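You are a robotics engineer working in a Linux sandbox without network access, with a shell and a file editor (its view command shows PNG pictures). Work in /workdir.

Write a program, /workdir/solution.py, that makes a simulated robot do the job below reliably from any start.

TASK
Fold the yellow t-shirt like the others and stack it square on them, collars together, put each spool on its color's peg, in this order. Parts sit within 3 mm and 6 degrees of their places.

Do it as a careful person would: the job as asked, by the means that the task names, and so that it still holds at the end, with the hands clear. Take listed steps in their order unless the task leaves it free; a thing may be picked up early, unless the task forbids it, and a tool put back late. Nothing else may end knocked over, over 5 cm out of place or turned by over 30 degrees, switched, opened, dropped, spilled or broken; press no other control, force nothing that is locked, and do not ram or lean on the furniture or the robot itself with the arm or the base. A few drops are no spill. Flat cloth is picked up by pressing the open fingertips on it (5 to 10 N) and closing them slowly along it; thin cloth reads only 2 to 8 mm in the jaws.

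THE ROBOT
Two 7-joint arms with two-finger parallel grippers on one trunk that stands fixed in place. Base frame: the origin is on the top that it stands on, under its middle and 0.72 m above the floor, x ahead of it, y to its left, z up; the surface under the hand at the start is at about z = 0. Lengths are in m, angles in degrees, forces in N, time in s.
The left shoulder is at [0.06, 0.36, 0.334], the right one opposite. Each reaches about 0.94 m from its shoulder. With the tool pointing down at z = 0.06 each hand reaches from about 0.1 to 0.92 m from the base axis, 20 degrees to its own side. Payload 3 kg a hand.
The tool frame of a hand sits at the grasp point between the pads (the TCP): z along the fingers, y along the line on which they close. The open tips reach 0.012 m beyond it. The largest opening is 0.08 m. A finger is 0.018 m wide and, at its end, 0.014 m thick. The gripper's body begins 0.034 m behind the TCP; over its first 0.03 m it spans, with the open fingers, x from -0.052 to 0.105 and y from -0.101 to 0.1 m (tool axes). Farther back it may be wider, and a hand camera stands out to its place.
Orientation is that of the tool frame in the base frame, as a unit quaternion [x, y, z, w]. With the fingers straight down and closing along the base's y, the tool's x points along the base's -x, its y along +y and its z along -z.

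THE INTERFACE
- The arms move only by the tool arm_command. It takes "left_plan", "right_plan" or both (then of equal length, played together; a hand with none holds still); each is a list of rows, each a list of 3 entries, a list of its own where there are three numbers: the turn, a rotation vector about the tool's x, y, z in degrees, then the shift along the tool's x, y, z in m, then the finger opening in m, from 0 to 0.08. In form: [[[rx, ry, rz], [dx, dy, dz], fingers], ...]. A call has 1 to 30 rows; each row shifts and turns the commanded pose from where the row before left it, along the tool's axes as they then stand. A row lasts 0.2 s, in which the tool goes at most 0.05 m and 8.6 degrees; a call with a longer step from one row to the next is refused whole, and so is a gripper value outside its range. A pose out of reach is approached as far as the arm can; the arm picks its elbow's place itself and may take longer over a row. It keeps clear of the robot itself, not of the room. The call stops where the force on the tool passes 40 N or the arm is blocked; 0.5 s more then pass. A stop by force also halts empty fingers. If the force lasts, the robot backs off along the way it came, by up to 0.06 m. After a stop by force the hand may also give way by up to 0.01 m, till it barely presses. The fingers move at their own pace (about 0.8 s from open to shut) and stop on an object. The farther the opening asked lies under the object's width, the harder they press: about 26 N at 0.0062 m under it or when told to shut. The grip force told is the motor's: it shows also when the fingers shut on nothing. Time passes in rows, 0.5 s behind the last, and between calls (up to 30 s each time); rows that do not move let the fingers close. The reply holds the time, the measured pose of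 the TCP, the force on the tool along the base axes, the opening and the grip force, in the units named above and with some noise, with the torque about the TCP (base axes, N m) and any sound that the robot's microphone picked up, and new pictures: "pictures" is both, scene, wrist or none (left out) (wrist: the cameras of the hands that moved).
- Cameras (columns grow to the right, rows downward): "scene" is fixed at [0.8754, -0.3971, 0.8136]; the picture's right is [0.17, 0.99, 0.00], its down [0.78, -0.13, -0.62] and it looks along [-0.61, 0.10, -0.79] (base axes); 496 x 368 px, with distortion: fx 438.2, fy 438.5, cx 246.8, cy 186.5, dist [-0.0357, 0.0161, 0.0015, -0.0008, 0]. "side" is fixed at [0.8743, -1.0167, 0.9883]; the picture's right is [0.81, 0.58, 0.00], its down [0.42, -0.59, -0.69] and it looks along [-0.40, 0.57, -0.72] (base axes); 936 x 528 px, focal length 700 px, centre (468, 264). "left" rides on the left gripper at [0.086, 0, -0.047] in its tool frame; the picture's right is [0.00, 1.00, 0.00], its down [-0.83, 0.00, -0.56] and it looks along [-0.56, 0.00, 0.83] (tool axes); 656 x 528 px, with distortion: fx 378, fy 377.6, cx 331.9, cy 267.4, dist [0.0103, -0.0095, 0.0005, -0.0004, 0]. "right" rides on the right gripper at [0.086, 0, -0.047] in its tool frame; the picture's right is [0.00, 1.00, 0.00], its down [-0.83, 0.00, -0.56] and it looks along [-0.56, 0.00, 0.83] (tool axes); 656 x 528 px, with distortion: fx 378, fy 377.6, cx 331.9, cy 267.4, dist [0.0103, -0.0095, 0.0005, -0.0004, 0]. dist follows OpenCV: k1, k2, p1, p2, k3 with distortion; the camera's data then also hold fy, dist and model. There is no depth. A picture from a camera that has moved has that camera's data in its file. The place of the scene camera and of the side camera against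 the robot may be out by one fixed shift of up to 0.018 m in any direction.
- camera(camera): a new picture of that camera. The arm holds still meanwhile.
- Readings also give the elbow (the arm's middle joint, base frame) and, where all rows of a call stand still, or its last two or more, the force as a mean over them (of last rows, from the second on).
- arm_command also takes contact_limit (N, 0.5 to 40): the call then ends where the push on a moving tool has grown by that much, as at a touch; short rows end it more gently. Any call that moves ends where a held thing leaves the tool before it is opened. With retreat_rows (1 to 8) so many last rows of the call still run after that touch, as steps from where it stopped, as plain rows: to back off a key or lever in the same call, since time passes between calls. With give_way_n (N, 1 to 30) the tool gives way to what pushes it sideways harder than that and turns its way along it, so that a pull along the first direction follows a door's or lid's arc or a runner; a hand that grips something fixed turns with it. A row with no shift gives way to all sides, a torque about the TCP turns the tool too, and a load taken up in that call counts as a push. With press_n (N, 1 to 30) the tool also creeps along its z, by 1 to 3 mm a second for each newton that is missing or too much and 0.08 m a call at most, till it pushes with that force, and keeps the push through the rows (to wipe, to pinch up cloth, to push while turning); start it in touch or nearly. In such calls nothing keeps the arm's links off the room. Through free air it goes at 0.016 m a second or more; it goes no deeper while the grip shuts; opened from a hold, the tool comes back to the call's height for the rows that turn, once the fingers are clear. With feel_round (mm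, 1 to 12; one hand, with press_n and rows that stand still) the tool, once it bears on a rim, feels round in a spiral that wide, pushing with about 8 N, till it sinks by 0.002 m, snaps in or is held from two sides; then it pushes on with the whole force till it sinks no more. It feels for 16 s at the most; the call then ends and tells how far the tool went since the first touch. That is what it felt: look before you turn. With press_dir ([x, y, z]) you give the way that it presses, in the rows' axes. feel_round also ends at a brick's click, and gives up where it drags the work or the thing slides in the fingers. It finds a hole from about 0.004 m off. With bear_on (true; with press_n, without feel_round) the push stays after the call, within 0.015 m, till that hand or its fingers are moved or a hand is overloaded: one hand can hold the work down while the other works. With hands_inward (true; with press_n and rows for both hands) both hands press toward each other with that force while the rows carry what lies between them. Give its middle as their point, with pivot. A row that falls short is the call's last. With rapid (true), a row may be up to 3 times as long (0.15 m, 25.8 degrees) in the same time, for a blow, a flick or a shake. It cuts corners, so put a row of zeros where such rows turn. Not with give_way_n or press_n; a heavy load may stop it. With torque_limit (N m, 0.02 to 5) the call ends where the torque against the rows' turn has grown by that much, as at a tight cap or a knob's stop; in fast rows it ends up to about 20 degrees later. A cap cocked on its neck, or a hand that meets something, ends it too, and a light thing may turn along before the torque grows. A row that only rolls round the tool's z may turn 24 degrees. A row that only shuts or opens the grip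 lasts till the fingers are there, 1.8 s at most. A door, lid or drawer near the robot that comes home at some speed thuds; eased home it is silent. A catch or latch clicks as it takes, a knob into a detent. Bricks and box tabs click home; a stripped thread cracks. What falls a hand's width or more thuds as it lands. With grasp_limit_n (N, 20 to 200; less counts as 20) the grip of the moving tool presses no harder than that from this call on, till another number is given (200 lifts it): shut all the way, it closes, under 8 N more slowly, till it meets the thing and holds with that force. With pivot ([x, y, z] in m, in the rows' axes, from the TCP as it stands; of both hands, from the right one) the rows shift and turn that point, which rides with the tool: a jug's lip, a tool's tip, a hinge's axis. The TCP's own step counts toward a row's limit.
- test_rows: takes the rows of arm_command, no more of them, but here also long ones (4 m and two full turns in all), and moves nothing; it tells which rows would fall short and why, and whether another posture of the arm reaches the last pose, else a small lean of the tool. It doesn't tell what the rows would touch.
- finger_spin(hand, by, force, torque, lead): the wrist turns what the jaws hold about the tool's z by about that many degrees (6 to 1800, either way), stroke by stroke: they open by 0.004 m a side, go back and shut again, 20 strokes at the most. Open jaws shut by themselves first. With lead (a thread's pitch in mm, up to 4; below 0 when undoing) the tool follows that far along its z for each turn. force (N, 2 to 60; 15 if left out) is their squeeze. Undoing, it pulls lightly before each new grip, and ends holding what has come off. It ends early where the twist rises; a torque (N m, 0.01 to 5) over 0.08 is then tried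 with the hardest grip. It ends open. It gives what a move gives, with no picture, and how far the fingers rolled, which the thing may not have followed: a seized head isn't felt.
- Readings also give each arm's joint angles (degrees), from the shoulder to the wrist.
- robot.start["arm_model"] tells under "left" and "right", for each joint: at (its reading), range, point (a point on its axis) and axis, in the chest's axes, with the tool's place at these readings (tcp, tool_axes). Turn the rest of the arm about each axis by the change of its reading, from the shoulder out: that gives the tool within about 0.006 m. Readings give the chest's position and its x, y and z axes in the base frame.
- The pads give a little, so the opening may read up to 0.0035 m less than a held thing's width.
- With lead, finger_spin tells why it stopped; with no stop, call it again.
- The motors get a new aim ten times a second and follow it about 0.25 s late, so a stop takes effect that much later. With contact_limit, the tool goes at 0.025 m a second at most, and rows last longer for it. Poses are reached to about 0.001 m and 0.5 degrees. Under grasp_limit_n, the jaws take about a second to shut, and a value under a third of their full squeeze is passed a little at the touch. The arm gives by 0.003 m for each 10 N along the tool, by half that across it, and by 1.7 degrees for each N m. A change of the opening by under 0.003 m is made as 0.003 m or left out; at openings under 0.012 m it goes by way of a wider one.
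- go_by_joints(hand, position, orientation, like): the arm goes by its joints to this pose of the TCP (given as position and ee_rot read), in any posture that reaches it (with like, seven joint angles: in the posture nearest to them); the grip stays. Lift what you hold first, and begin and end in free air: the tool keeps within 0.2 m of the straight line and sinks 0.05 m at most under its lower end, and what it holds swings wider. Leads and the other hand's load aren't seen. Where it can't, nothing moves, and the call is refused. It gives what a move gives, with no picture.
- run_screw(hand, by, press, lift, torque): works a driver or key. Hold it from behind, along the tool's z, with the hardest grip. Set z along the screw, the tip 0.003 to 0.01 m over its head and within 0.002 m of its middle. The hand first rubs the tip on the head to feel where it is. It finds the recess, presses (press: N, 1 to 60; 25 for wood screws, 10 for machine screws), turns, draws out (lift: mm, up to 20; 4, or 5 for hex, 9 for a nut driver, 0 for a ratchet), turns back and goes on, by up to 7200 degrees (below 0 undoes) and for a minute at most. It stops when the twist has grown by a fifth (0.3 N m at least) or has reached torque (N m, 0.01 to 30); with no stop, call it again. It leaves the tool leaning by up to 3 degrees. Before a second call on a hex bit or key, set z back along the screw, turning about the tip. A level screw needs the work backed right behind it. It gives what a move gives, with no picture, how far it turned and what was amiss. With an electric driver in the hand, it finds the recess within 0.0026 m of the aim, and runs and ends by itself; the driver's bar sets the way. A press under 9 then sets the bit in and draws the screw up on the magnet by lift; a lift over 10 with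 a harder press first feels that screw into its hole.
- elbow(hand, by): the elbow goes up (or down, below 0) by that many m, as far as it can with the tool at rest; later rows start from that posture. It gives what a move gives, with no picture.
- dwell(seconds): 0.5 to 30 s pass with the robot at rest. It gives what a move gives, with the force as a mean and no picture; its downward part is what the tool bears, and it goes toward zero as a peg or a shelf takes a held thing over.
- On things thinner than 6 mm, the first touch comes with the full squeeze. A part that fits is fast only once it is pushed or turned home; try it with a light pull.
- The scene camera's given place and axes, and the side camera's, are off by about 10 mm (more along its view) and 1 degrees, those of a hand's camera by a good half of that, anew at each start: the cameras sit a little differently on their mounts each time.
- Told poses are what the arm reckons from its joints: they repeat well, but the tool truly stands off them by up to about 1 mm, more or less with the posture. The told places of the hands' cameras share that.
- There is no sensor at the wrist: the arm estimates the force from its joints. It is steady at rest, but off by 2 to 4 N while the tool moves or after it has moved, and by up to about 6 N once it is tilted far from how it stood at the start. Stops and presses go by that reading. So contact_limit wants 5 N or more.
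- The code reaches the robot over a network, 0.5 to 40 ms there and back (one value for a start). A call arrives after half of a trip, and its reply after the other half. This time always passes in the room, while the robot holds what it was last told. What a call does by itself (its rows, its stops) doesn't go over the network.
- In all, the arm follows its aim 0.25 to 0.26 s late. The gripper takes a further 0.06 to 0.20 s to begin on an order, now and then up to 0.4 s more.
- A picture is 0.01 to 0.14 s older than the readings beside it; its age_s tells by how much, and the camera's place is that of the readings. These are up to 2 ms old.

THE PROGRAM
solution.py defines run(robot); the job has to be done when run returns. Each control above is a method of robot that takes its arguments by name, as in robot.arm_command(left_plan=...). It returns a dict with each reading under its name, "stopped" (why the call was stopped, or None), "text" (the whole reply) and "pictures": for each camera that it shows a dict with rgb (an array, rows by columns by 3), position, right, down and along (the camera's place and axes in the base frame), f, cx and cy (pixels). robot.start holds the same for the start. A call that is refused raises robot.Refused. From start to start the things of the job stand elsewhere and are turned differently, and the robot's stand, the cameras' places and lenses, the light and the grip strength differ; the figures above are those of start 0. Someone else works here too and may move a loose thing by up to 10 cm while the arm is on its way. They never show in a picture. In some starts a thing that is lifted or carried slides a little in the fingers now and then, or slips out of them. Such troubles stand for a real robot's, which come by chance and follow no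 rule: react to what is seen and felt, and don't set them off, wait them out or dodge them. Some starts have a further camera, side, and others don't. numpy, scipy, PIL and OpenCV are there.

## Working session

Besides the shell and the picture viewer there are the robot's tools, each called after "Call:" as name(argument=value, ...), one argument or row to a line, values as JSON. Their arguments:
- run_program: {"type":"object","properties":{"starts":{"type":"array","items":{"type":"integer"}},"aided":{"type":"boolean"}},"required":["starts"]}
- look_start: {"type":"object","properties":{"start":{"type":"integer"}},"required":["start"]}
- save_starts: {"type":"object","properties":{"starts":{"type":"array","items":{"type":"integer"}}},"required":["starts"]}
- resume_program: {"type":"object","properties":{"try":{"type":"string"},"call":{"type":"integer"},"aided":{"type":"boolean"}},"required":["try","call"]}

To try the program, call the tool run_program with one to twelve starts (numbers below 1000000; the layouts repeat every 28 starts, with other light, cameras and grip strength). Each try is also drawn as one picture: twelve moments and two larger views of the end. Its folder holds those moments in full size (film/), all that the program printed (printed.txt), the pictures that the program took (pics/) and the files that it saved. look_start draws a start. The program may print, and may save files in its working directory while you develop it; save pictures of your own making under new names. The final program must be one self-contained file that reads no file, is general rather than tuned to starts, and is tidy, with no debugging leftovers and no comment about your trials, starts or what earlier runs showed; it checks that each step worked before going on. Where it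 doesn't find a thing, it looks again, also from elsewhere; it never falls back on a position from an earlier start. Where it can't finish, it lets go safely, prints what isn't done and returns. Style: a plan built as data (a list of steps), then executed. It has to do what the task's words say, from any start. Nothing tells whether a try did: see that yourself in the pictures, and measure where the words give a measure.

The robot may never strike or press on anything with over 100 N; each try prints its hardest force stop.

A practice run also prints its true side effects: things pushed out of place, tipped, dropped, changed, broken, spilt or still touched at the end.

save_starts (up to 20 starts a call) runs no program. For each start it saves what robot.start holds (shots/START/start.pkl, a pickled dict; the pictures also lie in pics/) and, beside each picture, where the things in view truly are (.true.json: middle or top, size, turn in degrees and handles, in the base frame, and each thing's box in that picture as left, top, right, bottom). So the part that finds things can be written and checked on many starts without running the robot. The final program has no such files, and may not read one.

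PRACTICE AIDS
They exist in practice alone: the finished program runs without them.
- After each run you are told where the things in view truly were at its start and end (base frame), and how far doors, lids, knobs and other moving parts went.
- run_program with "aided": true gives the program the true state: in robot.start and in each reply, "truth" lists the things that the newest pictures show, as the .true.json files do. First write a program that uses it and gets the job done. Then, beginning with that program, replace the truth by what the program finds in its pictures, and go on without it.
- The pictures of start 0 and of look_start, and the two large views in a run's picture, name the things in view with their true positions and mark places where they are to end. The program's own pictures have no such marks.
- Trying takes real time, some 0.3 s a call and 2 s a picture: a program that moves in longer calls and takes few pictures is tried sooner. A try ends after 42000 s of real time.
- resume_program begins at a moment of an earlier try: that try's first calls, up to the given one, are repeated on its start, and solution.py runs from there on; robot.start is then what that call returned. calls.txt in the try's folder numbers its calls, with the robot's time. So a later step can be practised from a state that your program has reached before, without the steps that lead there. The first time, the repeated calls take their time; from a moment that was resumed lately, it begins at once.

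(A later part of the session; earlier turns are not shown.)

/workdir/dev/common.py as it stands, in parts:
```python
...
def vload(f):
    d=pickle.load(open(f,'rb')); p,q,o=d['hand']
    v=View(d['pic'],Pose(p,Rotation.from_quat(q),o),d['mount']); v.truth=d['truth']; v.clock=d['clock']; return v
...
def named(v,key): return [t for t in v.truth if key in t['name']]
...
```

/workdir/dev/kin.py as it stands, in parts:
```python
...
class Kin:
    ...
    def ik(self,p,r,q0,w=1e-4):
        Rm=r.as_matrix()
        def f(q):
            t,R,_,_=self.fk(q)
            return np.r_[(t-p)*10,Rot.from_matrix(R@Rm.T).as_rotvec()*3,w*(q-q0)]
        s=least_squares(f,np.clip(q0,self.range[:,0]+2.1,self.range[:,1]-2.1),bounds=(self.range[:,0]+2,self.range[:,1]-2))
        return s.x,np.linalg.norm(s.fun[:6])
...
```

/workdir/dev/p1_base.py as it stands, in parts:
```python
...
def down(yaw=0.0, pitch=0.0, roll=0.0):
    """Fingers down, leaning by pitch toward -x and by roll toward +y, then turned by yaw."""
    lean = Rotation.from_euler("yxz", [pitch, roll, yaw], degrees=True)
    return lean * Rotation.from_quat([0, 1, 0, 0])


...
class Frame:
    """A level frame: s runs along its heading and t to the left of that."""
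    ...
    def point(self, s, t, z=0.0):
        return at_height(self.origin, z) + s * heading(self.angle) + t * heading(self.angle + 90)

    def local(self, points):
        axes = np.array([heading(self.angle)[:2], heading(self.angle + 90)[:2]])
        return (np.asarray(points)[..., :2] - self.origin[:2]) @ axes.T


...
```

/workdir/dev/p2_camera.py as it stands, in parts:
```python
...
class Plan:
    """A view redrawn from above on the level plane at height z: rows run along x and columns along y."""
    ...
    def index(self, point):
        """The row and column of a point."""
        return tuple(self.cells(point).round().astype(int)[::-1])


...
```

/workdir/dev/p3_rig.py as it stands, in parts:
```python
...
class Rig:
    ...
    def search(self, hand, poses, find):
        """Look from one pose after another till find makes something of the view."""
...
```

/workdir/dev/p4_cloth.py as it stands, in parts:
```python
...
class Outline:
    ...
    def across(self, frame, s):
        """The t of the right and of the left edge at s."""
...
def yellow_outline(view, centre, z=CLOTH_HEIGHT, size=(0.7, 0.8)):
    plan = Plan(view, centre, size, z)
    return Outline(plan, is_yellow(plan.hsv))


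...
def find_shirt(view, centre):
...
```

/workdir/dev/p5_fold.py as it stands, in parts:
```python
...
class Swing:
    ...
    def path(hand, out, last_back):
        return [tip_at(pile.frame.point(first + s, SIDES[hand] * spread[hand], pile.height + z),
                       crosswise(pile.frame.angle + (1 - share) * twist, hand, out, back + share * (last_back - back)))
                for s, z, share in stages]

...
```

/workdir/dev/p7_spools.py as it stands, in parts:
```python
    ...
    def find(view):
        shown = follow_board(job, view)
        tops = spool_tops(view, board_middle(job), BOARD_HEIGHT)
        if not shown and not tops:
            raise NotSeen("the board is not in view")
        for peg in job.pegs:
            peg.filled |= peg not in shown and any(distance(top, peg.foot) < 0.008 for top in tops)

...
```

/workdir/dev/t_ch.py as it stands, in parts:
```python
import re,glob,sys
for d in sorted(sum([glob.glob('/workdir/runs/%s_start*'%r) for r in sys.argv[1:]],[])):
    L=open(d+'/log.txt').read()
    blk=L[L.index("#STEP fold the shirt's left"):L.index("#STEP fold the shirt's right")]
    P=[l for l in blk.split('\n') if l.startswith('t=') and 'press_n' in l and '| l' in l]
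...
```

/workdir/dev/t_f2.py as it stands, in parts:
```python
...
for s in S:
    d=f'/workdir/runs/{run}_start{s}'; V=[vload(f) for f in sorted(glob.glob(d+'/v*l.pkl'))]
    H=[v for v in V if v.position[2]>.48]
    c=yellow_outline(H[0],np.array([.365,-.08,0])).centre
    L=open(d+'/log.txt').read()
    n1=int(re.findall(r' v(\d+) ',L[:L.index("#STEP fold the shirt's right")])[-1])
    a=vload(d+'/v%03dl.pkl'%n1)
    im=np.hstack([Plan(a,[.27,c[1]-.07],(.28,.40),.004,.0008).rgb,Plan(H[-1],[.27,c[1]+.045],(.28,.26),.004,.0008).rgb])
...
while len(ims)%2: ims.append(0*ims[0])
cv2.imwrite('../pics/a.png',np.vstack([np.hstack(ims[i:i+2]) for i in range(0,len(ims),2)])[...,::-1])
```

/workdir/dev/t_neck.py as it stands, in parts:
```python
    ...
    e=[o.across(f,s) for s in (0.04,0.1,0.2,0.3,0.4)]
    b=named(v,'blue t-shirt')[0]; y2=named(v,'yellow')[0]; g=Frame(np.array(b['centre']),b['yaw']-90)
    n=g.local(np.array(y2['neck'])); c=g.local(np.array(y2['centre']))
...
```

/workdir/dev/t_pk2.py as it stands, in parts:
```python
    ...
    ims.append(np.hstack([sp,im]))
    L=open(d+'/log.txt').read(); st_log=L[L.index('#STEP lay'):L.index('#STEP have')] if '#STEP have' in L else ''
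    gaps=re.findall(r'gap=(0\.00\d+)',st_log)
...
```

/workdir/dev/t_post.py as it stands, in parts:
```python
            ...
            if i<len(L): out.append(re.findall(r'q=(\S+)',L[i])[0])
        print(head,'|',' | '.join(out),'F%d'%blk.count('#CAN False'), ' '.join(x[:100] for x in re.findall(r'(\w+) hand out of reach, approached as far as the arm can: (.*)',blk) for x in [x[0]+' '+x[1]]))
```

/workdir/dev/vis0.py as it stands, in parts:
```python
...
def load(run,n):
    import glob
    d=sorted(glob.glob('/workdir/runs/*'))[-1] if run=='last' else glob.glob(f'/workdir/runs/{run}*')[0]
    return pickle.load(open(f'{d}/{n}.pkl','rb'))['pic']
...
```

View /workdir/pics/a.png

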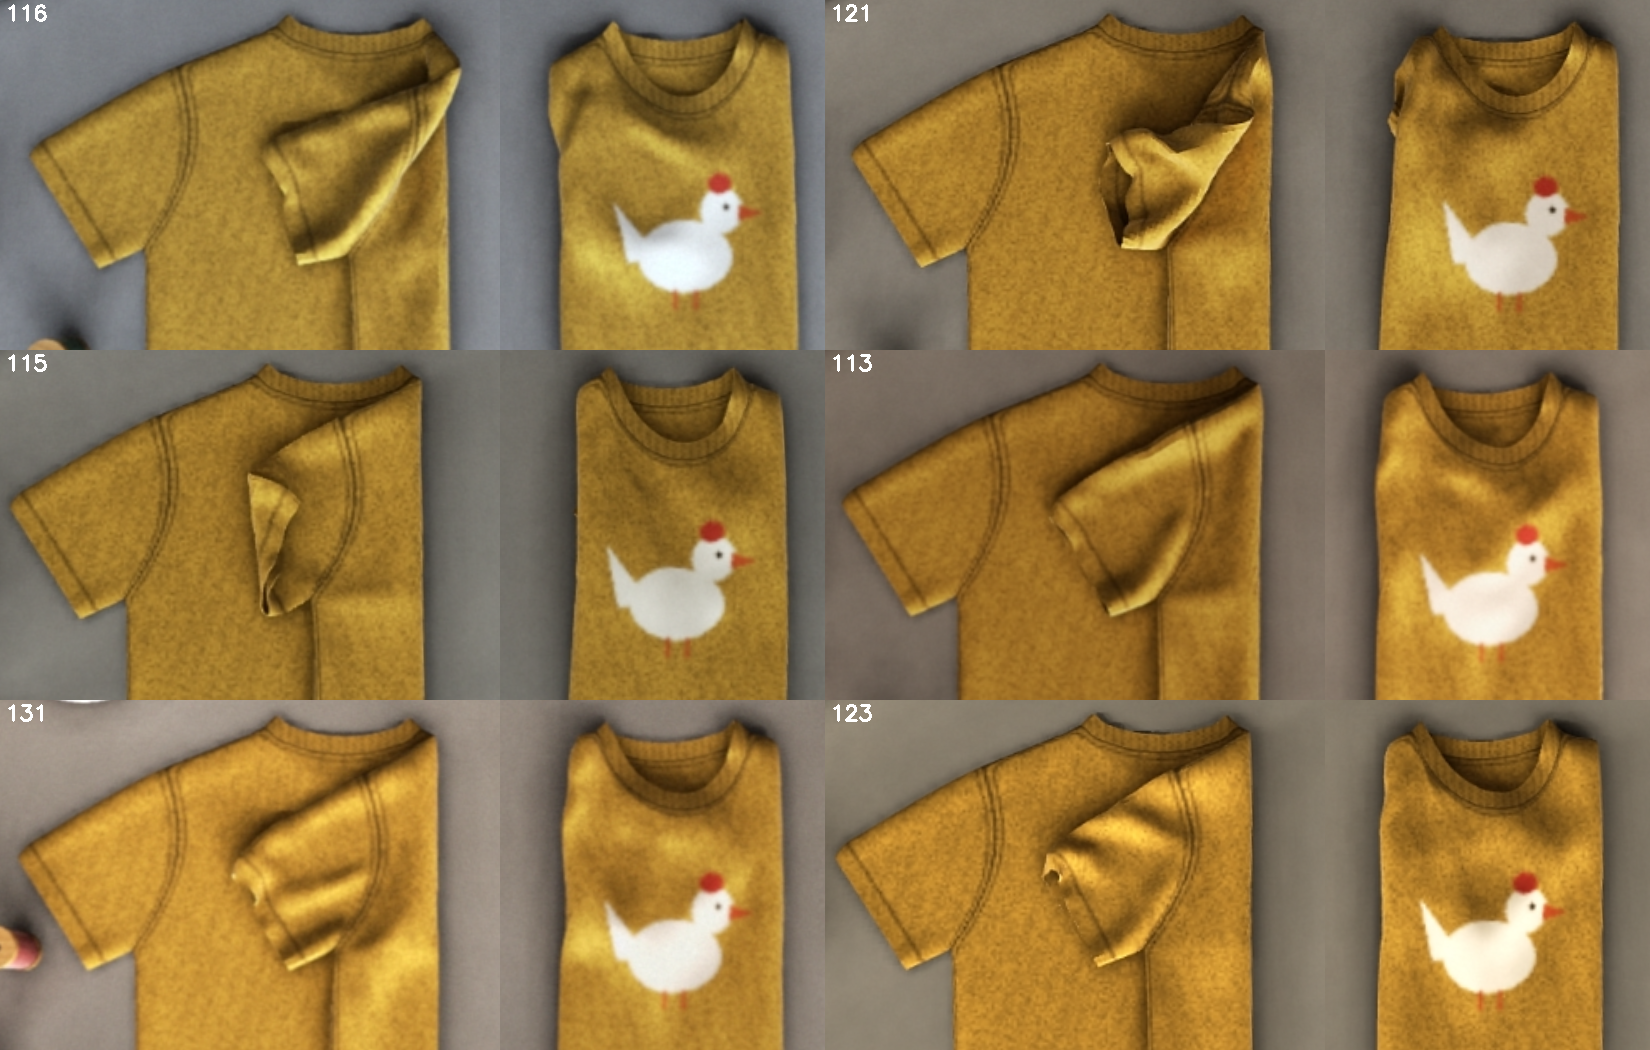

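```bash
cd /workdir/dev; cat > t_f1.py <<'E'
# t_f1.py RUN...: sleeve after fold 1 with the left hand's gap
from common import *
import re
ims=[]
for d in sorted(sum([glob.glob('/workdir/runs/%s_start*'%r) for r in sys.argv[1:]],[])):
    L=open(d+'/log.txt').read(); blk=L[L.index("#STEP fold the shirt's left"):L.index("#STEP fold the shirt's right")]
    n1=int(re.findall(r' v(\d+) ',blk)[-1]); a=vload(d+'/v%03dl.pkl'%n1)
    c=yellow_outline(vload(d+'/v000l.pkl'),np.array([.365,-.08,0])).centre
    R=[re.search(r't=(\S+).*?\| l \[([^\]]*)\] F=\[([^\]]*)\] gap=(\S+) g=(\S+)',l) for l in blk.split('\n') if l.startswith('t=') and '| l' in l]
    G=[(float(m.group(4)),m.group(5),m.group(2).split()) for m in R]
    k=[i for i,g in enumerate(G) if g[0]<.008]
    txt=' '.join('%.1f'%(G[i][0]*1000) for i in k)
    print(d[-12:],txt,'g',G[k[0]][1],'tip t %.3f'%(float(G[k[0]][2][1])-c[1]),'z',G[k[0]][2][2], 's',G[k[0]][2][0])
    im=Plan(a,[.25,c[1]],(.23,.23),.004,.0011).rgb
    cv2.putText(im,d.split('start')[1]+': '+txt,(3,14),0,.45,(255,255,255),1); ims.append(im)
while len(ims)%8: ims.append(0*ims[0])
cv2.imwrite('../pics/a.png',np.vstack([np.hstack(ims[i:i+8]) for i in range(0,len(ims),8)])[...,::-1])
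E
python t_f1.py 021 028 031 033
```

```text
/021_start32 1.8 1.8 1.8 g 38 tip t 0.229 z 0.0176 s 0.2789
/021_start33 2.1 2.1 2.1 g 33 tip t 0.229 z 0.0174 s 0.2777
/021_start37 2.9 2.9 2.9 g 6 tip t 0.219 z 0.018 s 0.2801
/021_start39 2.2 2.2 2.0 g 6 tip t 0.226 z 0.0173 s 0.2781
/021_start41 3.5 3.5 3.5 g 30 tip t 0.212 z 0.0166 s 0.2713
/021_start42 2.2 2.1 2.1 g 4 tip t 0.231 z 0.0172 s 0.2758
/021_start44 2.8 2.8 2.8 g 6 tip t 0.231 z 0.0177 s 0.2771
/021_start46 1.9 1.9 1.9 g 24 tip t 0.226 z 0.0171 s 0.2776
/021_start48 3.6 3.6 3.6 g 10 tip t 0.213 z 0.0168 s 0.2777
/021_start49 4.2 4.2 4.1 g 4 tip t 0.208 z 0.0173 s 0.2732
/021_start51 3.3 3.3 3.3 g 4 tip t 0.229 z 0.0183 s 0.2727
/021_start52 2.6 2.6 2.6 g 4 tip t 0.226 z 0.0188 s 0.2728
/028_start56 2.7 2.3 2.3 g 3 tip t 0.220 z 0.0162 s 0.2745
/028_start57 2.9 2.9 2.9 g 4 tip t 0.231 z 0.017 s 0.2766
/028_start58 2.6 2.6 2.6 g 5 tip t 0.223 z 0.0174 s 0.2731
/028_start59 4.0 4.0 4.0 g 9 tip t 0.197 z 0.0173 s 0.2771
/028_start60 2.1 2.1 2.1 g 5 tip t 0.223 z 0.0177 s 0.278
/028_start64 2.7 2.7 2.7 g 5 tip t 0.230 z 0.0179 s 0.2755
/028_start66 3.0 3.0 3.0 g 9 tip t 0.213 z 0.0181 s 0.2777
/028_start73 2.0 2.0 2.0 g 37 tip t 0.229 z 0.0176 s 0.2777
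/028_start74 2.5 2.5 2.5 g 8 tip t 0.228 z 0.0167 s 0.2786
/028_start77 4.1 4.0 3.9 g 6 tip t 0.210 z 0.0162 s 0.2782
/028_start78 2.3 2.3 2.3 g 45 tip t 0.230 z 0.017 s 0.2716
/028_start81 2.7 2.7 2.7 g 8 tip t 0.225 z 0.0175 s 0.2714
031_start103 2.5 2.5 2.5 g 9 tip t 0.216 z 0.018 s 0.2756
031_start107 2.0 2.0 2.0 g 27 tip t 0.235 z 0.0167 s 0.2759
031_start108 3.0 2.7 2.7 g 5 tip t 0.231 z 0.0169 s 0.2706
031_start110 2.1 2.1 2.1 g 34 tip t 0.239 z 0.0173 s 0.2743
/031_start88 2.3 2.3 2.3 g 26 tip t 0.225 z 0.0163 s 0.2782
/031_start89 2.2 2.2 2.2 g 3 tip t 0.234 z 0.0177 s 0.2749
/031_start90 2.7 2.7 2.7 g 23 tip t 0.230 z 0.0173 s 0.2704
/031_start91 2.2 2.2 2.2 g 26 tip t 0.227 z 0.0172 s 0.2788
/031_start93 3.0 3.0 3.0 g 5 tip t 0.210 z 0.0181 s 0.2781
/031_start95 1.8 1.8 1.8 g 41 tip t 0.220 z 0.0178 s 0.277
/031_start97 3.0 2.7 2.7 g 14 tip t 0.214 z 0.0164 s 0.2766
/031_start99 2.6 2.6 2.6 g 6 tip t 0.223 z 0.0165 s 0.2753
033_start113 2.6 2.6 1.7 g 3 tip t 0.219 z 0.0175 s 0.2777
033_start114 2.0 2.0 1.8 g 24 tip t 0.228 z 0.0171 s 0.276
033_start115 3.6 3.6 3.6 g 16 tip t 0.195 z 0.0176 s 0.2766
033_start116 2.2 2.2 2.2 g 5 tip t 0.231 z 0.0175 s 0.2775
033_start120 2.5 2.5 2.5 g 11 tip t 0.225 z 0.0172 s 0.271
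033_start121 2.6 2.6 2.6 g 6 tip t 0.218 z 0.0171 s 0.2754
033_start122 3.0 3.0 3.0 g 6 tip t 0.218 z 0.0165 s 0.2749
033_start123 2.9 2.9 2.9 g 6 tip t 0.221 z 0.0177 s 0.2709
033_start125 2.3 2.3 1.9 g 43 tip t 0.221 z 0.0169 s 0.2782
033_start130 1.8 1.8 1.8 g 30 tip t 0.226 z 0.0162 s 0.2763
033_start131 2.7 2.7 2.7 g 6 tip t 0.223 z 0.0178 s 0.2772
033_start137 1.8 1.8 1.8 g 29 tip t 0.221 z 0.0164 s 0.279
```

View /workdir/pics/a.png

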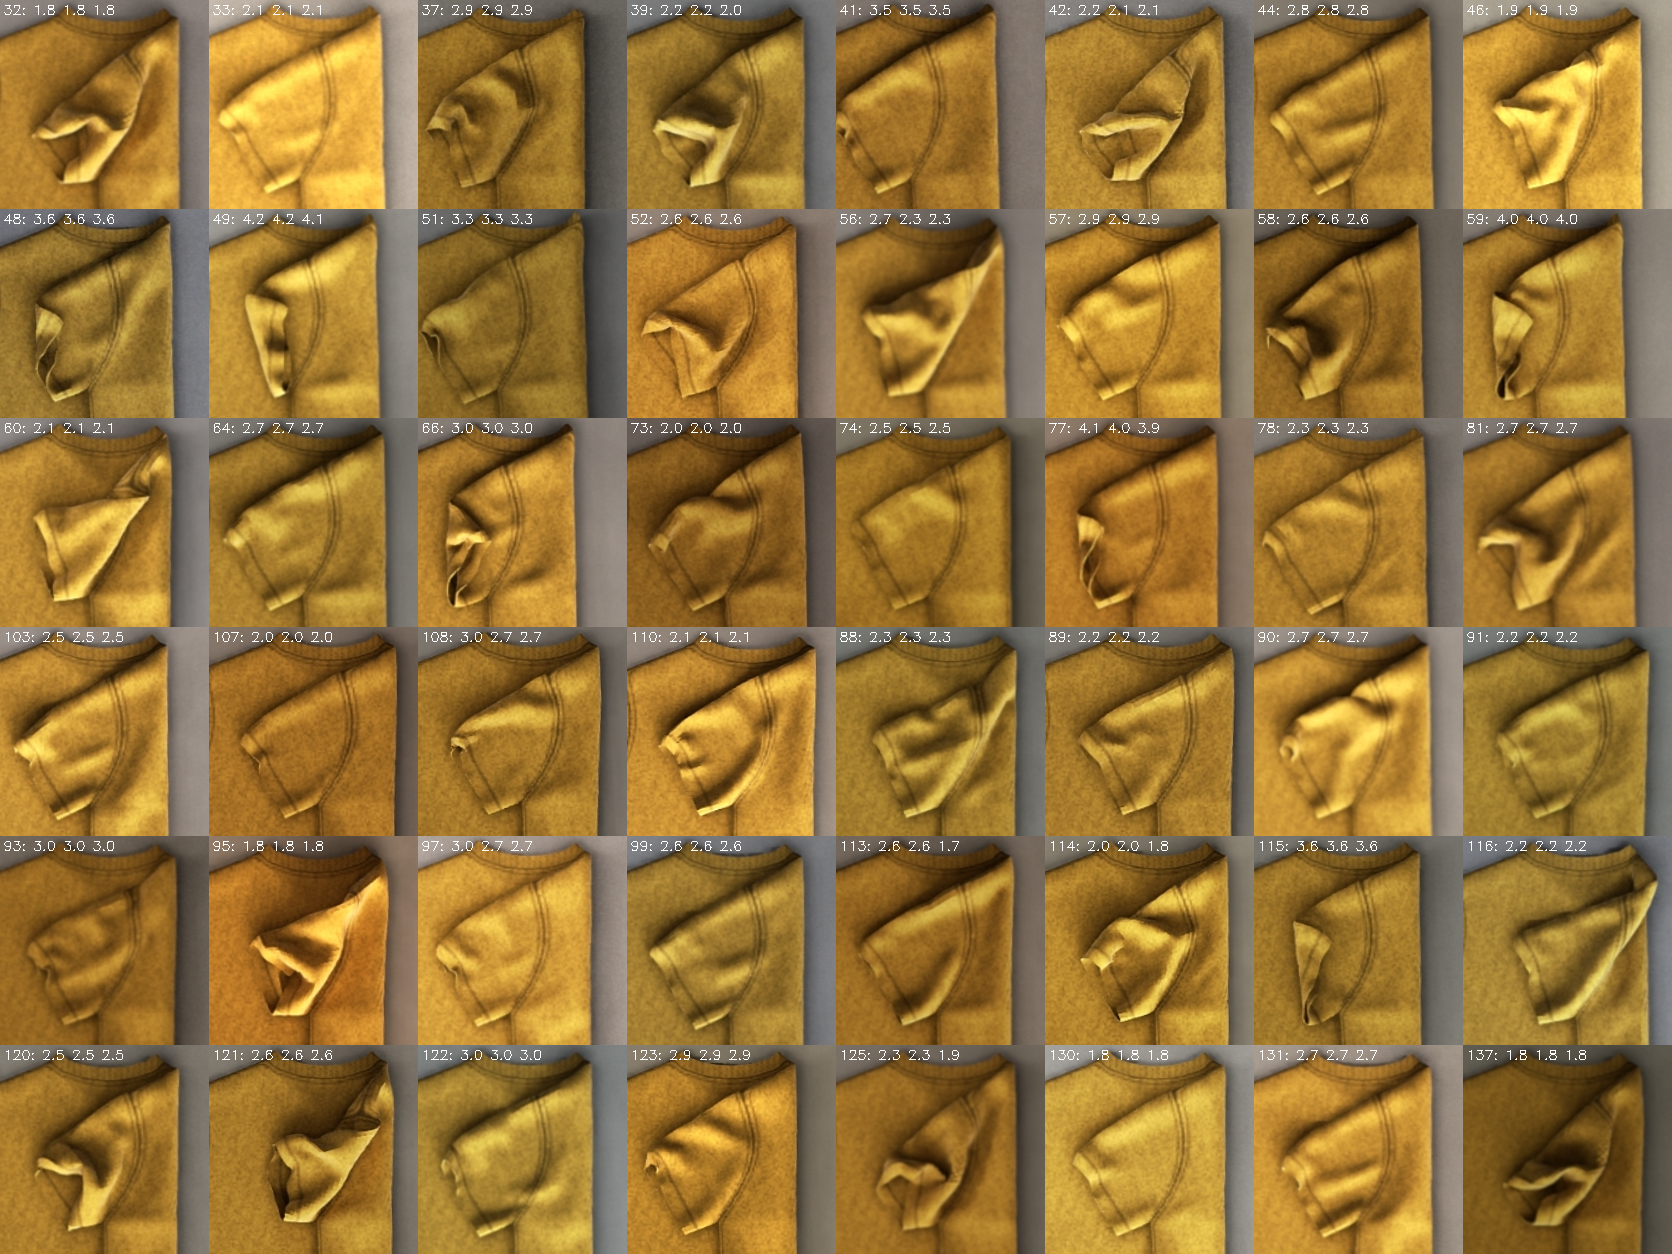

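```bash
cd /workdir/dev; ls -l --time-style=full-iso ../runs/033_start1*/film.png | awk '{print $7,$9}' | cut -c1-8,19-; cat > t_f3.py <<'E'
# t_f3.py RUN...: depth of the sleeve pinch against the fold's edge and the strip's edges
from common import *
import re
B={32,39,42,46,56,60,95,116,121,125,137,114,120,52,81}
rows=[]
for d in sorted(sum([glob.glob('/workdir/runs/%s_start*'%r) for r in sys.argv[1:]],[])):
    s=int(d.split('start')[1])
    L=open(d+'/log.txt').read(); blk=L[L.index("#STEP fold the shirt's left"):L.index("#STEP fold the shirt's right")]
    n1=int(re.findall(r' v(\d+) ',blk)[-1]); a=vload(d+'/v%03dl.pkl'%n1)
    n0=int(re.findall(r' v(\d+) ',blk)[0]); sh=find_shirt(vload(d+'/v%03dl.pkl'%(n0-1)),np.array([.365,-.1,0]))
    R=[re.search(r't=(\S+).*?\| l \[([^\]]*)\] F=\[([^\]]*)\] gap=(\S+) g=(\S+)',l) for l in blk.split('\n') if l.startswith('t=') and '| l' in l]
    G=[(float(m.group(4)),np.array(list(map(float,m.group(2).split())))) for m in R]
    k=[i for i,g in enumerate(G) if g[0]<.008][0]
    held=sh.frame.local(G[k][1]); o=yellow_outline(a,sh.frame.point(.22,0))
    e=[o.across(sh.frame,x)[1] for x in (.04,.07,.13,.25,.41)]; r=o.across(sh.frame,.3)[0]+sh.half_width
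    rows.append((held[1]-sh.sleeve_reach,d[-12:-9].strip('/'),s,G[k][0],e,r))
for dp,run,s,g,e,r in sorted(rows): print('%3d depth %3.0f gap %.1f %s edge'%(s,-dp*1000,g*1000,'B' if s in B else ' '),' '.join('%3.0f'%(x*1000) for x in e),'slid %.0f'%(r*1000))
E
python t_f3.py 021 028; echo; python t_f3.py 031 033
```

```text
00:00:00 ../runs/033_start113/film.png
00:00:00 ../runs/033_start114/film.png
00:00:00 ../runs/033_start115/film.png
00:00:00 ../runs/033_start116/film.png
00:00:00 ../runs/033_start120/film.png
00:00:00 ../runs/033_start121/film.png
00:00:00 ../runs/033_start122/film.png
00:00:00 ../runs/033_start123/film.png
00:00:00 ../runs/033_start125/film.png
00:00:00 ../runs/033_start130/film.png
00:00:00 ../runs/033_start131/film.png
00:00:00 ../runs/033_start137/film.png
 59 depth  58 gap 4.0   edge  63  62  64  67  69 slid 5
 49 depth  55 gap 4.2   edge  63  62  63  66  69 slid 5
 77 depth  54 gap 4.1   edge  69  70  70  70  70 slid 4
 48 depth  49 gap 3.6   edge  66  67  67  70  73 slid 5
 41 depth  43 gap 3.5   edge  64  64  65  69  72 slid 4
 66 depth  39 gap 3.0   edge  62  61  63  65  67 slid 4
 37 depth  38 gap 2.9   edge  69  69  69  69  69 slid 8
 73 depth  36 gap 2.0   edge  72  73  75  77  79 slid 5
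 32 depth  35 gap 1.8 B edge  74  74  74  75  71 slid 4
 46 depth  35 gap 1.9 B edge  76  77  77  78  77 slid 5
 44 depth  35 gap 2.8   edge  71  72  73  75  71 slid 5
 39 depth  35 gap 2.2 B edge  74  75  75  76  71 slid 5
 33 depth  35 gap 2.1   edge  69  69  70  72  72 slid 3
 74 depth  34 gap 2.5   edge  74  74  75  75  73 slid 5
 64 depth  34 gap 2.7   edge  71  72  73  74  73 slid 6
 57 depth  34 gap 2.9   edge  73  73  72  73  71 slid 4
 42 depth  33 gap 2.2 B edge  73  73  75  76  77 slid 6
 51 depth  33 gap 3.3   edge  64  62  65  68  70 slid 6
 60 depth  33 gap 2.1 B edge  74  75  74  74  72 slid 3
 56 depth  32 gap 2.7 B edge  75  76  75  77  74 slid 6
 58 depth  32 gap 2.6   edge  71  72  73  75  74 slid 6
 81 depth  31 gap 2.7 B edge  73  74  74  76  75 slid 4
 78 depth  31 gap 2.3   edge  70  71  71  73  73 slid 4
 52 depth  30 gap 2.6 B edge  75  75  75  76  76 slid 5

115 depth  56 gap 3.6   edge  73  72  74  75  74 slid 4
 93 depth  46 gap 3.0   edge  82  82  81  79  75 slid 3
121 depth  45 gap 2.6 B edge  79  82  81  80  77 slid 4
 97 depth  43 gap 3.0   edge  77  77  76  76  74 slid 4
125 depth  42 gap 2.3 B edge  79  80  80  81  83 slid 6
122 depth  39 gap 3.0   edge  74  75  76  76  74 slid 5
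137 depth  36 gap 1.8 B edge  84  85  84  82  76 slid 3
 88 depth  36 gap 2.3   edge  80  79  79  79  77 slid 3
 91 depth  36 gap 2.2   edge  83  81  80  77  70 slid 4
131 depth  35 gap 2.7   edge  79  79  79  80  73 slid 5
113 depth  35 gap 2.6   edge  84  83  82  81  76 slid 6
 89 depth  35 gap 2.2   edge  81  81  81  79  73 slid 3
107 depth  35 gap 2.0   edge  81  82  81  79  73 slid 5
 95 depth  35 gap 1.8 B edge  86  88  84  81  73 slid 4
116 depth  35 gap 2.2 B edge  88  78  77  78  77 slid 4
103 depth  34 gap 2.5   edge  76  76  76  77  73 slid 5
114 depth  34 gap 2.0 B edge  82  83  83  84  79 slid 4
130 depth  34 gap 1.8   edge  80  79  79  80  76 slid 4
 99 depth  33 gap 2.6   edge  79  80  80  79  74 slid 6
110 depth  33 gap 2.1   edge  79  80  76  76  68 slid 5
123 depth  32 gap 2.9   edge  77  79  77  77  73 slid 4
120 depth  31 gap 2.5 B edge  83  82  81  79  73 slid 4
108 depth  31 gap 3.0   edge  82  83  81  78  72 slid 5
 90 depth  31 gap 2.7   edge  74  74  74  75  72 slid 5
```

```bash
cd /workdir/dev; cat > t_tw.py <<'E'
# t_tw.py RUN...: laying option against the packet's skew (aided runs)
from common import *
import re
from scipy.spatial.transform import Rotation as Ro
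for d in sorted(sum([glob.glob('/workdir/runs/%s_start*'%r) for r in sys.argv[1:]],[])):
    L=open(d+'/log.txt').read()
    if '#STEP have' not in L: continue
    blk=L[L.index('#STEP lay'):L.index('#STEP have')]
    V=[vload(f) for f in sorted(glob.glob(d+'/v*l.pkl'))]
    k=max(i for i,v in enumerate(V) if v.position[2]>.48); st,v=V[k],V[k+1]
    y=named(st,'yellow')[0]; o=yellow_outline(st,np.array([.365,y['neck'][1],0]),0.008); f=Frame(np.array([y['neck'][0],y['neck'][1],0]),0)
    e=o.across(f,.05)
    b=named(v,'blue t-shirt')[0]; y2=named(v,'yellow')[0]; g=Frame(np.array(b['centre']),b['yaw']-90)
    n=g.local(np.array(y2['neck'])); C=g.local(np.array(y2['corners'])) if 'corners' in y2 else None
    P=[re.findall(r'[lr] \[([^\]]*)\] F',l) for l in blk.split('\n') if l.startswith('t=') and ' r [' in l and '| l' in l]
    P=[np.array([list(map(float,x.split())) for x in p]) for p in P]
    hi=[p for p in P if p[0,2]>.24][-1]; a=math.degrees(math.atan2(*(hi[0]-hi[1])[[1,0]]))-90-g.angle
    o2=yellow_outline(v,g.origin,.058,(.5,.5)); mids=[np.mean(o2.across(g,x))*1000 for x in (-.07,0,.08)]
    fe=g.local(o2.edge); far=[fe[np.abs(fe[:,1]-t)<.003,0].max() for t in(-.055,.055)]
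    print(d[-12:],'pile %.2f %.2f %3.0f'%(*b['centre'][:2],b['yaw']),'opt',blk.count('#CAN False'),'twist %3.0f'%a,'start s %4.0f t %3.0f'%tuple(g.local(hi.mean(0))*1000),'| neck %3.0f exp %3.0f'%(n[1]*1000,-np.mean(e)*1000),'hem %3.0f'%(C[:2,1].mean()*1000) if C is not None else list(y2),'mids',np.round(mids),'foldang %.0f'%math.degrees((far[0]-far[1])/.11))
E
python t_tw.py 028 031 033
```

```text
/028_start56 pile 0.45 0.26 111 opt 0 twist   0 start s -119 t  -4 | neck   1 exp  -3 hem   8 mids [-1. -2.  0.] foldang 1
/028_start57 pile 0.45 0.34  88 opt 0 twist  -0 start s -119 t  -1 | neck -36 exp -11 hem  -2 mids [-10.  -5.   1.] foldang 9
/028_start58 pile 0.43 0.28 113 opt 0 twist   1 start s -118 t  -1 | neck -14 exp -10 hem   0 mids [-1.  1.  4.] foldang 2
/028_start59 pile 0.36 0.33 109 opt 4 twist   1 start s -115 t  -2 | neck   2 exp -17 hem  12 mids [10.  6.  0.] foldang -1
/028_start60 pile 0.41 0.35 121 opt 1 twist   1 start s -118 t   0 | neck -14 exp  -8 hem -11 mids [ 2. -2.  1.] foldang 5
/028_start64 pile 0.47 0.28  96 opt 0 twist  -0 start s -119 t  -4 | neck  12 exp -11 hem   8 mids [11.  4.  4.] foldang 1
/028_start66 pile 0.36 0.34  97 opt 0 twist   2 start s -118 t  -3 | neck -27 exp -16 hem -13 mids [-6. -1.  3.] foldang 3
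/028_start73 pile 0.36 0.35  62 opt 0 twist   3 start s -119 t  -3 | neck -16 exp -11 hem -80 mids [ 0. -0.  2.] foldang 2
/028_start74 pile 0.40 0.26  68 opt 0 twist  -1 start s -117 t  -1 | neck -16 exp -11 hem -84 mids [-1.  1.  4.] foldang 2
/028_start77 pile 0.33 0.24 113 opt 8 twist  -3 start s -115 t  -6 | neck -22 exp  -8 hem  -9 mids [-4. -0.  3.] foldang 0
/028_start78 pile 0.37 0.36  95 opt 0 twist  -1 start s -118 t  -2 | neck -16 exp -15 hem  -2 mids [1. 3. 2.] foldang 1
/028_start81 pile 0.37 0.24  79 opt 0 twist   2 start s -119 t  -3 | neck  -8 exp -13 hem -86 mids [-2.  1.  0.] foldang 0
031_start103 pile 0.36 0.23  88 opt 4 twist   1 start s -115 t  -3 | neck   3 exp -11 hem -82 mids [11.  6.  0.] foldang -2
031_start107 pile 0.36 0.24  77 opt 0 twist  -0 start s -119 t  -3 | neck -15 exp  -3 hem -88 mids [-6. -3.  4.] foldang 5
/031_start99 pile 0.46 0.25 101 opt 0 twist  -0 start s -118 t  -2 | neck  -8 exp  -4 hem   6 mids [3. 2. 1.] foldang -0
033_start113 pile 0.45 0.34  88 opt 0 twist  -1 start s -119 t   0 | neck   6 exp  -5 hem -87 mids [ 4.  3. -1.] foldang -2
033_start114 pile 0.43 0.28 113 opt 0 twist  -0 start s -118 t  -1 | neck  -4 exp  -8 hem  10 mids [5. 3. 0.] foldang 1
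033_start115 pile 0.36 0.33 109 opt 4 twist   0 start s -115 t  -2 | neck -27 exp -12 hem  -5 mids [-11.  -1.   7.] foldang 3
033_start116 pile 0.41 0.35 121 opt 5 twist   0 start s -116 t  -1 | neck -16 exp   7 hem -18 mids [-12. -12.   4.] foldang 7
033_start120 pile 0.47 0.28  96 opt 0 twist   1 start s -120 t  -2 | neck  11 exp  -6 hem   7 mids [4. 7. 2.] foldang -2
033_start121 pile 0.36 0.34 103 opt 4 twist   0 start s -117 t  -1 | neck  31 exp  -2 hem  11 mids [ 8.  6. -3.] foldang -3
033_start122 pile 0.36 0.34  97 opt 4 twist   2 start s -116 t  -2 | neck -15 exp -11 hem  -5 mids [-3.  1.  2.] foldang 4
033_start123 pile 0.34 0.34  85 opt 4 twist   0 start s -115 t  -4 | neck  -8 exp  -6 hem -81 mids [-4. -0. -1.] foldang 1
033_start125 pile 0.33 0.22  88 opt 4 twist   2 start s -113 t  -2 | neck   5 exp  -7 hem   2 mids [7. 9. 3.] foldang -0
033_start130 pile 0.40 0.26  68 opt 0 twist   2 start s -118 t  -1 | neck   7 exp  -8 hem -85 mids [12.  8.  2.] foldang -2
033_start131 pile 0.36 0.23  88 opt 0 twist   3 start s -119 t  -2 | neck  -2 exp  -2 hem  -2 mids [-2. -1. -0.] foldang 2
033_start137 pile 0.37 0.24  79 opt 0 twist   1 start s -119 t  -3 | neck -10 exp -10 hem -88 mids [-1. -4. -2.] foldang 1
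```

```bash
cd /workdir/dev; cat kin.py; cat common.py | head -40; cat ids.py; grep -h "^t=" ../runs/033_start1{13,14,16,25}/log.txt | grep "press_n" | sed -n 1,12p | cut -c1-250
```

```text
import numpy as np, pickle
from scipy.spatial.transform import Rotation as Rot
from scipy.optimize import least_squares
class Kin:
    def __init__(self, m, chest=(0,0,0.334)):
        self.at=np.array(m['at']); self.range=np.array(m['range'])
        self.pt=np.array(m['point'])+chest; self.ax=np.array(m['axis']); self.ax/=np.linalg.norm(self.ax,axis=1)[:,None]
        self.tcp=np.array(m['tcp'])+chest; self.R=Rot.from_matrix(np.array(m['tool_axes']).T).as_matrix()
    def fk(self,q):
        R=np.eye(3); t=np.zeros(3); pts=[];axs=[]
        Rs=Rot.from_rotvec(self.ax*np.radians(np.array(q)-self.at)[:,None]).as_matrix()
        for i in range(7):
            pts.append(R@self.pt[i]+t); axs.append(R@self.ax[i])
            t=t+R@(self.pt[i]-Rs[i]@self.pt[i]); R=R@Rs[i]
        return R@self.tcp+t,R@self.R,np.array(pts),np.array(axs)
    def ik(self,p,r,q0,w=1e-4):
        Rm=r.as_matrix()
        def f(q):
            t,R,_,_=self.fk(q)
            return np.r_[(t-p)*10,Rot.from_matrix(R@Rm.T).as_rotvec()*3,w*(q-q0)]
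        s=least_squares(f,np.clip(q0,self.range[:,0]+2.1,self.range[:,1]-2.1),bounds=(self.range[:,0]+2,self.range[:,1]-2))
        return s.x,np.linalg.norm(s.fun[:6])
if __name__=='__main__':
    st=pickle.load(open('/workdir/shots/1/start.pkl','rb'))
    K={h:Kin(st['arm_model'][h]) for h in('left','right')}
    print(K['left'].fk([155.8, -46.5, -98.7, 126.5, -22.3, 64.9, 73.9])[0])
    print(K['right'].fk([-74.3, -85.5, 79.6, 173.9, 76.4, 87.5, -68.0])[0])
    print(K['right'].fk([0,0,0,90,0,90,0])[:3])
    print(K['left'].fk([0,0,0,90,0,90,0])[:3])
    from lib0 import down
    for p in [(0.25,-0.386,0.06),(0.25,-0.386,0.12),(0.25,-0.44,0.12),(0.25,-0.494,0.12),(0.31,-0.386,0.06),(0.31,-0.386,0.12)]:
        for pitch in(0,10,20,30):
            q,e=K['right'].ik(np.array(p),down(0,pitch),np.array([0,0,0,150,0,60,0.]))
            print(p,pitch,q.round(),round(e,3))
import pickle,glob,time,sys,os
for f in sorted(glob.glob('/workdir/dev/p[0-9]_*.py')): exec(open(f).read())
from vis0 import sheet
M=pickle.load(open('/workdir/dev/mounts.pkl','rb'))
S7=[0,2,3,4,9,11,13,18,22,25]
def raw(s,n,run='007'): return pickle.load(open(f'/workdir/runs/{run}_start{s}/{n}.pkl','rb'))
def view(s,n,h,run='007'):
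    d=raw(s,n,run); l=d['last']
    return View(d['pic'],Pose(np.array(l[h+'_position']),Rotation.from_quat(l[h+'_ee_rot']),l[h+'_finger_gap']),M.get((s,h),np.zeros(6)))
def tr(s,n,key,run='007'): return [t for t in raw(s,n,run)['truth'] if key in t['name']]
def vload(f):
    d=pickle.load(open(f,'rb')); p,q,o=d['hand']
    v=View(d['pic'],Pose(p,Rotation.from_quat(q),o),d['mount']); v.truth=d['truth']; v.clock=d['clock']; return v
def vs(run,s): return [vload(f) for f in sorted(glob.glob(f'/workdir/runs/{run}_start{s}/v*.pkl'))]
def named(v,key): return [t for t in v.truth if key in t['name']]
def heights(V,centre,size,zs,cell=0.001):
    sc=[]
    for z in zs:
        P=[Plan(v,centre,size,z,cell) for v in V]; W=[weave(p)*p.seen for p in P]
        n=0;t=0
        for i,j in itertools.combinations(range(len(V)),2):
            B=lambda x: cv2.GaussianBlur(x.astype(np.float32),(0,0),5)
            t=t+B(W[i]*W[j])/np.sqrt(B(W[i]**2)*B(W[j]**2)+1e-9)
        sc.append(t)
    return np.array(zs)[np.argmax(sc,0)]
def paint(h,lo,hi): return cv2.applyColorMap(np.clip((h-lo)/(hi-lo)*255,0,255).astype(np.uint8),cv2.COLORMAP_TURBO)[...,::-1]
IDS = {0: [0.8754, -0.3971, 0.8136], 1: [1.2608, -0.1727, 0.9162], 2: [0.1766, -0.7699, 0.8107], 3: [0.9098, 0.1975, 0.5828], 4: [-0.1072, -0.7034, 0.6886], 5: [0.954, -0.5144, 0.6561], 6: [0.8395, -0.5632, 0.7182], 7: [1.0747, -0.5999, 0.9582], 8: [0.8104, -0.684, 0.687], 9: [0.8312, -0.6467, 0.7023], 10: [0.2524, -0.9256, 0.6238], 11: [0.6897, -0.6378, 0.8031], 12: [1.0555, -0.6178, 1.0279], 13: [-0.084, -0.6499, 0.8184], 14: [0.7542, -0.5781, 0.743], 15: [0.0676, -0.8642, 0.6389], 16: [0.3832, -0.9518, 0.8393], 17: [0.9836, -0.5067, 0.604], 18: [1.1012, -0.4706, 1.0684], 19: [0.7389, -1.1026, 0.9277], 20: [0.8604, -0.6408, 0.6847], 21: [1.0546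, -0.3006, 0.6598], 22: [0.2824, 0.4397, 0.6527], 23: [0.8307, 0.1729, 0.5786], 24: [-0.0625, -0.8072, 0.5665], 25: [0.4055, 0.3877, 0.5868], 26: [0.2081, -1.153, 0.8645], 27: [0.9394, 0.076, 0.5936], 28: [0.947, -0.4392, 0.7646], 29: [0.9221, -0.7283, 1.0857], 30: [0.164, -0.8271, 0.7525], 31: [0.705, -0.6531, 0.7813]}
def start_id(robot):
    p = robot.start["pictures"]["scene"]["position"]
    return min(IDS, key=lambda s: np.linalg.norm(np.array(IDS[s]) - p))
t=78.5 v16 {'press_n': 7.0} None | l [0.2781 0.1821 0.0157] F=[1.8 0.9 6.1] gap=0.0416 g=0 q=34,14,9,166,36,10,7 r [0.5651 0.1027 0.0144] F=[-1.4  1.2  5.9] gap=0.0419 g=0 q=21,54,25,90,-31,42,60
t=80.5 v16 {'press_n': 7.0} None | l [0.2778 0.1678 0.0159] F=[1.4 2.3 5.7] gap=0.0116 g=0 q=36,15,9,164,35,11,9 r [0.5651 0.0885 0.0144] F=[1.2 2.2 6. ] gap=0.0119 g=0 q=19,53,25,93,-31,41,59
t=106.6 v17 {'press_n': 7.0} None | l [0.2106 0.0214 0.0163] F=[-0.1  0.9  6.4] gap=0.0419 g=0 q=45,21,21,155,32,10,33 r [0.5541 0.0144 0.0147] F=[-0.7  2.   5.5] gap=0.0422 g=1 q=10,47,28,105,-38,39,62
t=108.3 v17 {'press_n': 7.0} None | l [0.2105 0.0063 0.0169] F=[1.6 2.7 6.5] gap=0.0116 g=1 q=48,21,19,153,30,11,35 r [ 5.546e-01 -4.000e-04  1.580e-02] F=[1.2 1.9 7.4] gap=0.0125 g=0 q=8,46,28,108,-38,38,62
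t=156.9 v24 {'press_n': 7.0} None | l [0.372  0.0419 0.0211] F=[1.2 2.3 2.8] gap=0.0799 g=0 q=57,25,-12,141,113,30,-152 r [ 0.3723 -0.0522  0.0202] F=[-0.3  1.2  3.9] gap=0.0799 g=0 q=14,28,28,140,113,15,-164
t=158.4 v24 {'press_n': 7.0} None | l [0.3713 0.0406 0.0198] F=[1.7 2.8 4.5] gap=0.0799 g=0 q=57,25,-12,141,113,30,-152 r [ 0.3725 -0.0514  0.0197] F=[-1.8 -0.3  8.5] gap=0.0799 g=0 q=14,28,28,140,113,15,-164
t=159.9 v24 {'press_n': 7.0} None | l [0.3716 0.0402 0.0195] F=[1.7 3.4 5.1] gap=0.0799 g=0 q=57,25,-12,141,113,30,-152 r [ 0.3725 -0.0514  0.0197] F=[-1.8 -0.3  8.6] gap=0.0799 g=0 q=14,28,28,140,113,15,-164
t=163.4 v24 {'press_n': 7.0} stopped in row 5 (left hand): the held thing left the tool; the commanded pose is now the  | l [0.3724 0.0395 0.0201] F=[1.8 3.  4.4] gap=0.0119 g=8 q=57,25,-12,141,113,30,-153 r [ 0.3734 -0.0504  0.02  ] F=[0.  0.3 6.5] 
t=79.7 v16 {'press_n': 7.0} None | l [0.2759 0.1335 0.0163] F=[1.  0.6 0.7] gap=0.0418 g=0 q=30,16,16,162,22,11,23 r [0.5643 0.0552 0.014 ] F=[-1.3  0.9  5.9] gap=0.0422 g=0 q=16,50,24,99,-31,38,58
t=80.6 v16 {'press_n': 7.0} stopped in row 2 (left hand): the force on the tool passed its limit at 47 N (the readings | l [0.2767 0.1331 0.0156] F=[0.7 0.9 2.4] gap=0.0418 g=0 q=29,17,17,162,23,11,22 r [0.5643 0.0554 0.0144] F=[0.1 2.2 1.2] gap=0.04
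t=102.5 v17 {'press_n': 7.0} None | l [0.2768 0.1343 0.016 ] F=[-1.9  0.3  1.3] gap=0.0422 g=0 q=25,17,19,162,17,10,27 r [0.5658 0.052  0.0144] F=[1.8 1.1 6.1] gap=0.0420 g=0 q=26,47,14,100,-19,35,51
t=104.0 v17 {'press_n': 7.0} None | l [0.2764 0.1342 0.0163] F=[-1.5 -1.5  0.5] gap=0.0422 g=0 q=25,17,19,162,16,11,27 r [0.5657 0.052  0.0144] F=[0.7 0.5 6.1] gap=0.0420 g=0 q=26,47,14,100,-19,35,51
```

```bash
cd /workdir/dev; cat > /tmp/k.py <<'E'
import sys; sys.path.insert(0,'/workdir/dev')
from common import *
from kin import Kin
st=pickle.load(open('/workdir/shots/1/start.pkl','rb')); K=Kin(st['arm_model']['left']); print(K.range)
for p in [(0.277,0.186,0.015),(0.277,0.186,0.045),(0.277,0.186,0.085),(0.26,0.195,0.015),(0.277,0.17,0.015),(0.277,0.135,0.015)]:
    for pitch in (12,6,3,0):
        q,e=K.ik(np.array(p),down(0,pitch),np.array([27,14,14,167,27,10,13.]))
        print(p,pitch,q.round(),round(e,3))
E
python /tmp/k.py; cd ..; python - <<'E'
import re,glob
# fold-2 left press forces and right fold-1 forces for comparison
for name,a,b,h in (('fold1 right',"#STEP fold the shirt's left","#STEP fold the shirt's right",'r'),('fold2 left',"#STEP fold the shirt's right","#STEP measure the pile again",'l')):
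    F=[];G=[]
    for d in sorted(glob.glob('runs/0[23][813]_start*')):
        try: L=open(d+'/log.txt').read(); blk=L[L.index(a):L.index(b)]
        except: continue
        for l in blk.split('\n'):
            m=re.search(h+r' \[([^\]]*)\] F=\[([^\]]*)\] gap=(\S+)',l[l.find('|'):])
            if m and l.startswith('t=') and 'press_n' in l: F.append(float(m.group(2).split()[2]))
        g=[float(x) for x in re.findall(' '+h+r' \[[^\]]*\] F=\[[^\]]*\] gap=(\S+)',blk) if float(x)<.008]
        G.append(round(g[0]*1000,1))
    print(name,min(F),max(F),sorted(G))
E
```

```text
[[-164.  164.]
 [ -99.   99.]
 [-164.  164.]
 [   6.  174.]
 [-164.  164.]
 [ -33.  179.]
 [-209.  119.]]
(0.277, 0.186, 0.015) 12 [ 27.  15.  14. 167.  27.   9.  13.] 0.0
(0.277, 0.186, 0.015) 6 [ 28.  15.  15. 169.  28.   0.  14.] 0.0
(0.277, 0.186, 0.015) 3 [ 30.  16.  15. 170.  29.  -4.  15.] 0.0
(0.277, 0.186, 0.015) 0 [ 31.  17.  15. 171.  30.  -9.  16.] 0.0
(0.277, 0.186, 0.045) 12 [ 27.   6.  13. 169.  24.  16.  16.] 0.0
(0.277, 0.186, 0.045) 6 [ 31.   6.  11. 172.  23.   7.  20.] 0.0
(0.277, 0.186, 0.045) 3 [ 48.   7.  -1. 172.  35.   4.  13.] 0.0
(0.277, 0.186, 0.045) 0 [ 52.   8.  -1. 172.  45.   0.   7.] 0.0
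(0.277, 0.186, 0.085) 12 [ 25.  -5.  14. 171.  21.  25.  19.] 0.0
(0.277, 0.186, 0.085) 6 [-15. -11.  64. 172.  41.  22.   9.] 0.0
(0.277, 0.186, 0.085) 3 [-23. -15.  76. 172.  53.  22.   2.] 0.0
(0.277, 0.186, 0.085) 0 [-25. -19.  83. 172.  62.  21.  -3.] 0.0
(0.26, 0.195, 0.015) 12 [ 24.  14.  18. 169.  31.   7.  11.] 0.0
(0.26, 0.195, 0.015) 6 [ 24.  15.  20. 172.  30.  -2.  14.] 0.0
(0.26, 0.195, 0.015) 3 [ 25.  17.  24. 172.  40.  -7.   8.] 0.0
(0.26, 0.195, 0.015) 0 [ 22.  19.  29. 172.  46. -13.   4.] 0.0
(0.277, 0.17, 0.015) 12 [ 29.  15.  14. 165.  27.  10.  15.] 0.0
(0.277, 0.17, 0.015) 6 [ 32.  16.  13. 168.  28.   1.  17.] 0.0
(0.277, 0.17, 0.015) 3 [ 34.  16.  13. 169.  30.  -3.  17.] 0.0
(0.277, 0.17, 0.015) 0 [ 36.  17.  13. 169.  32.  -7.  17.] 0.0
(0.277, 0.135, 0.015) 12 [ 33.  16.  13. 162.  25.  12.  21.] 0.0
(0.277, 0.135, 0.015) 6 [ 40.  17.  10. 164.  27.   4.  23.] 0.0
(0.277, 0.135, 0.015) 3 [ 44.  17.   8. 165.  29.  -0.  23.] 0.0
(0.277, 0.135, 0.015) 0 [ 47.  18.   7. 166.  32.  -4.  22.] 0.0
fold1 right -0.4 10.2 [2.1, 2.7, 3.1, 3.2, 3.3, 3.3, 3.4, 3.4, 3.4, 3.4, 3.4, 3.6, 3.6, 3.7, 3.8, 3.8, 3.8, 3.8, 3.9, 3.9, 3.9, 3.9, 4.0, 4.0, 4.0, 4.1, 4.2, 4.2, 4.5, 4.5, 4.5, 4.5, 4.6, 4.6, 4.6, 4.6, 4.6, 4.7, 4.7, 4.8, 4.8, 4.8, 4.8, 4.8, 4.8, 4.8, 5.0, 5.1]
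fold2 left -0.5 9.4 [3.4, 3.8, 3.8, 3.8, 3.9, 3.9, 3.9, 4.0, 4.0, 4.1, 4.2, 4.2, 4.2, 4.2, 4.3, 4.3, 4.3, 4.4, 4.5, 4.6, 4.6, 4.6, 4.6, 4.6, 4.6, 4.7, 4.7, 4.8, 4.8, 4.9, 4.9, 5.0, 5.0, 5.0, 5.1, 5.4]
```

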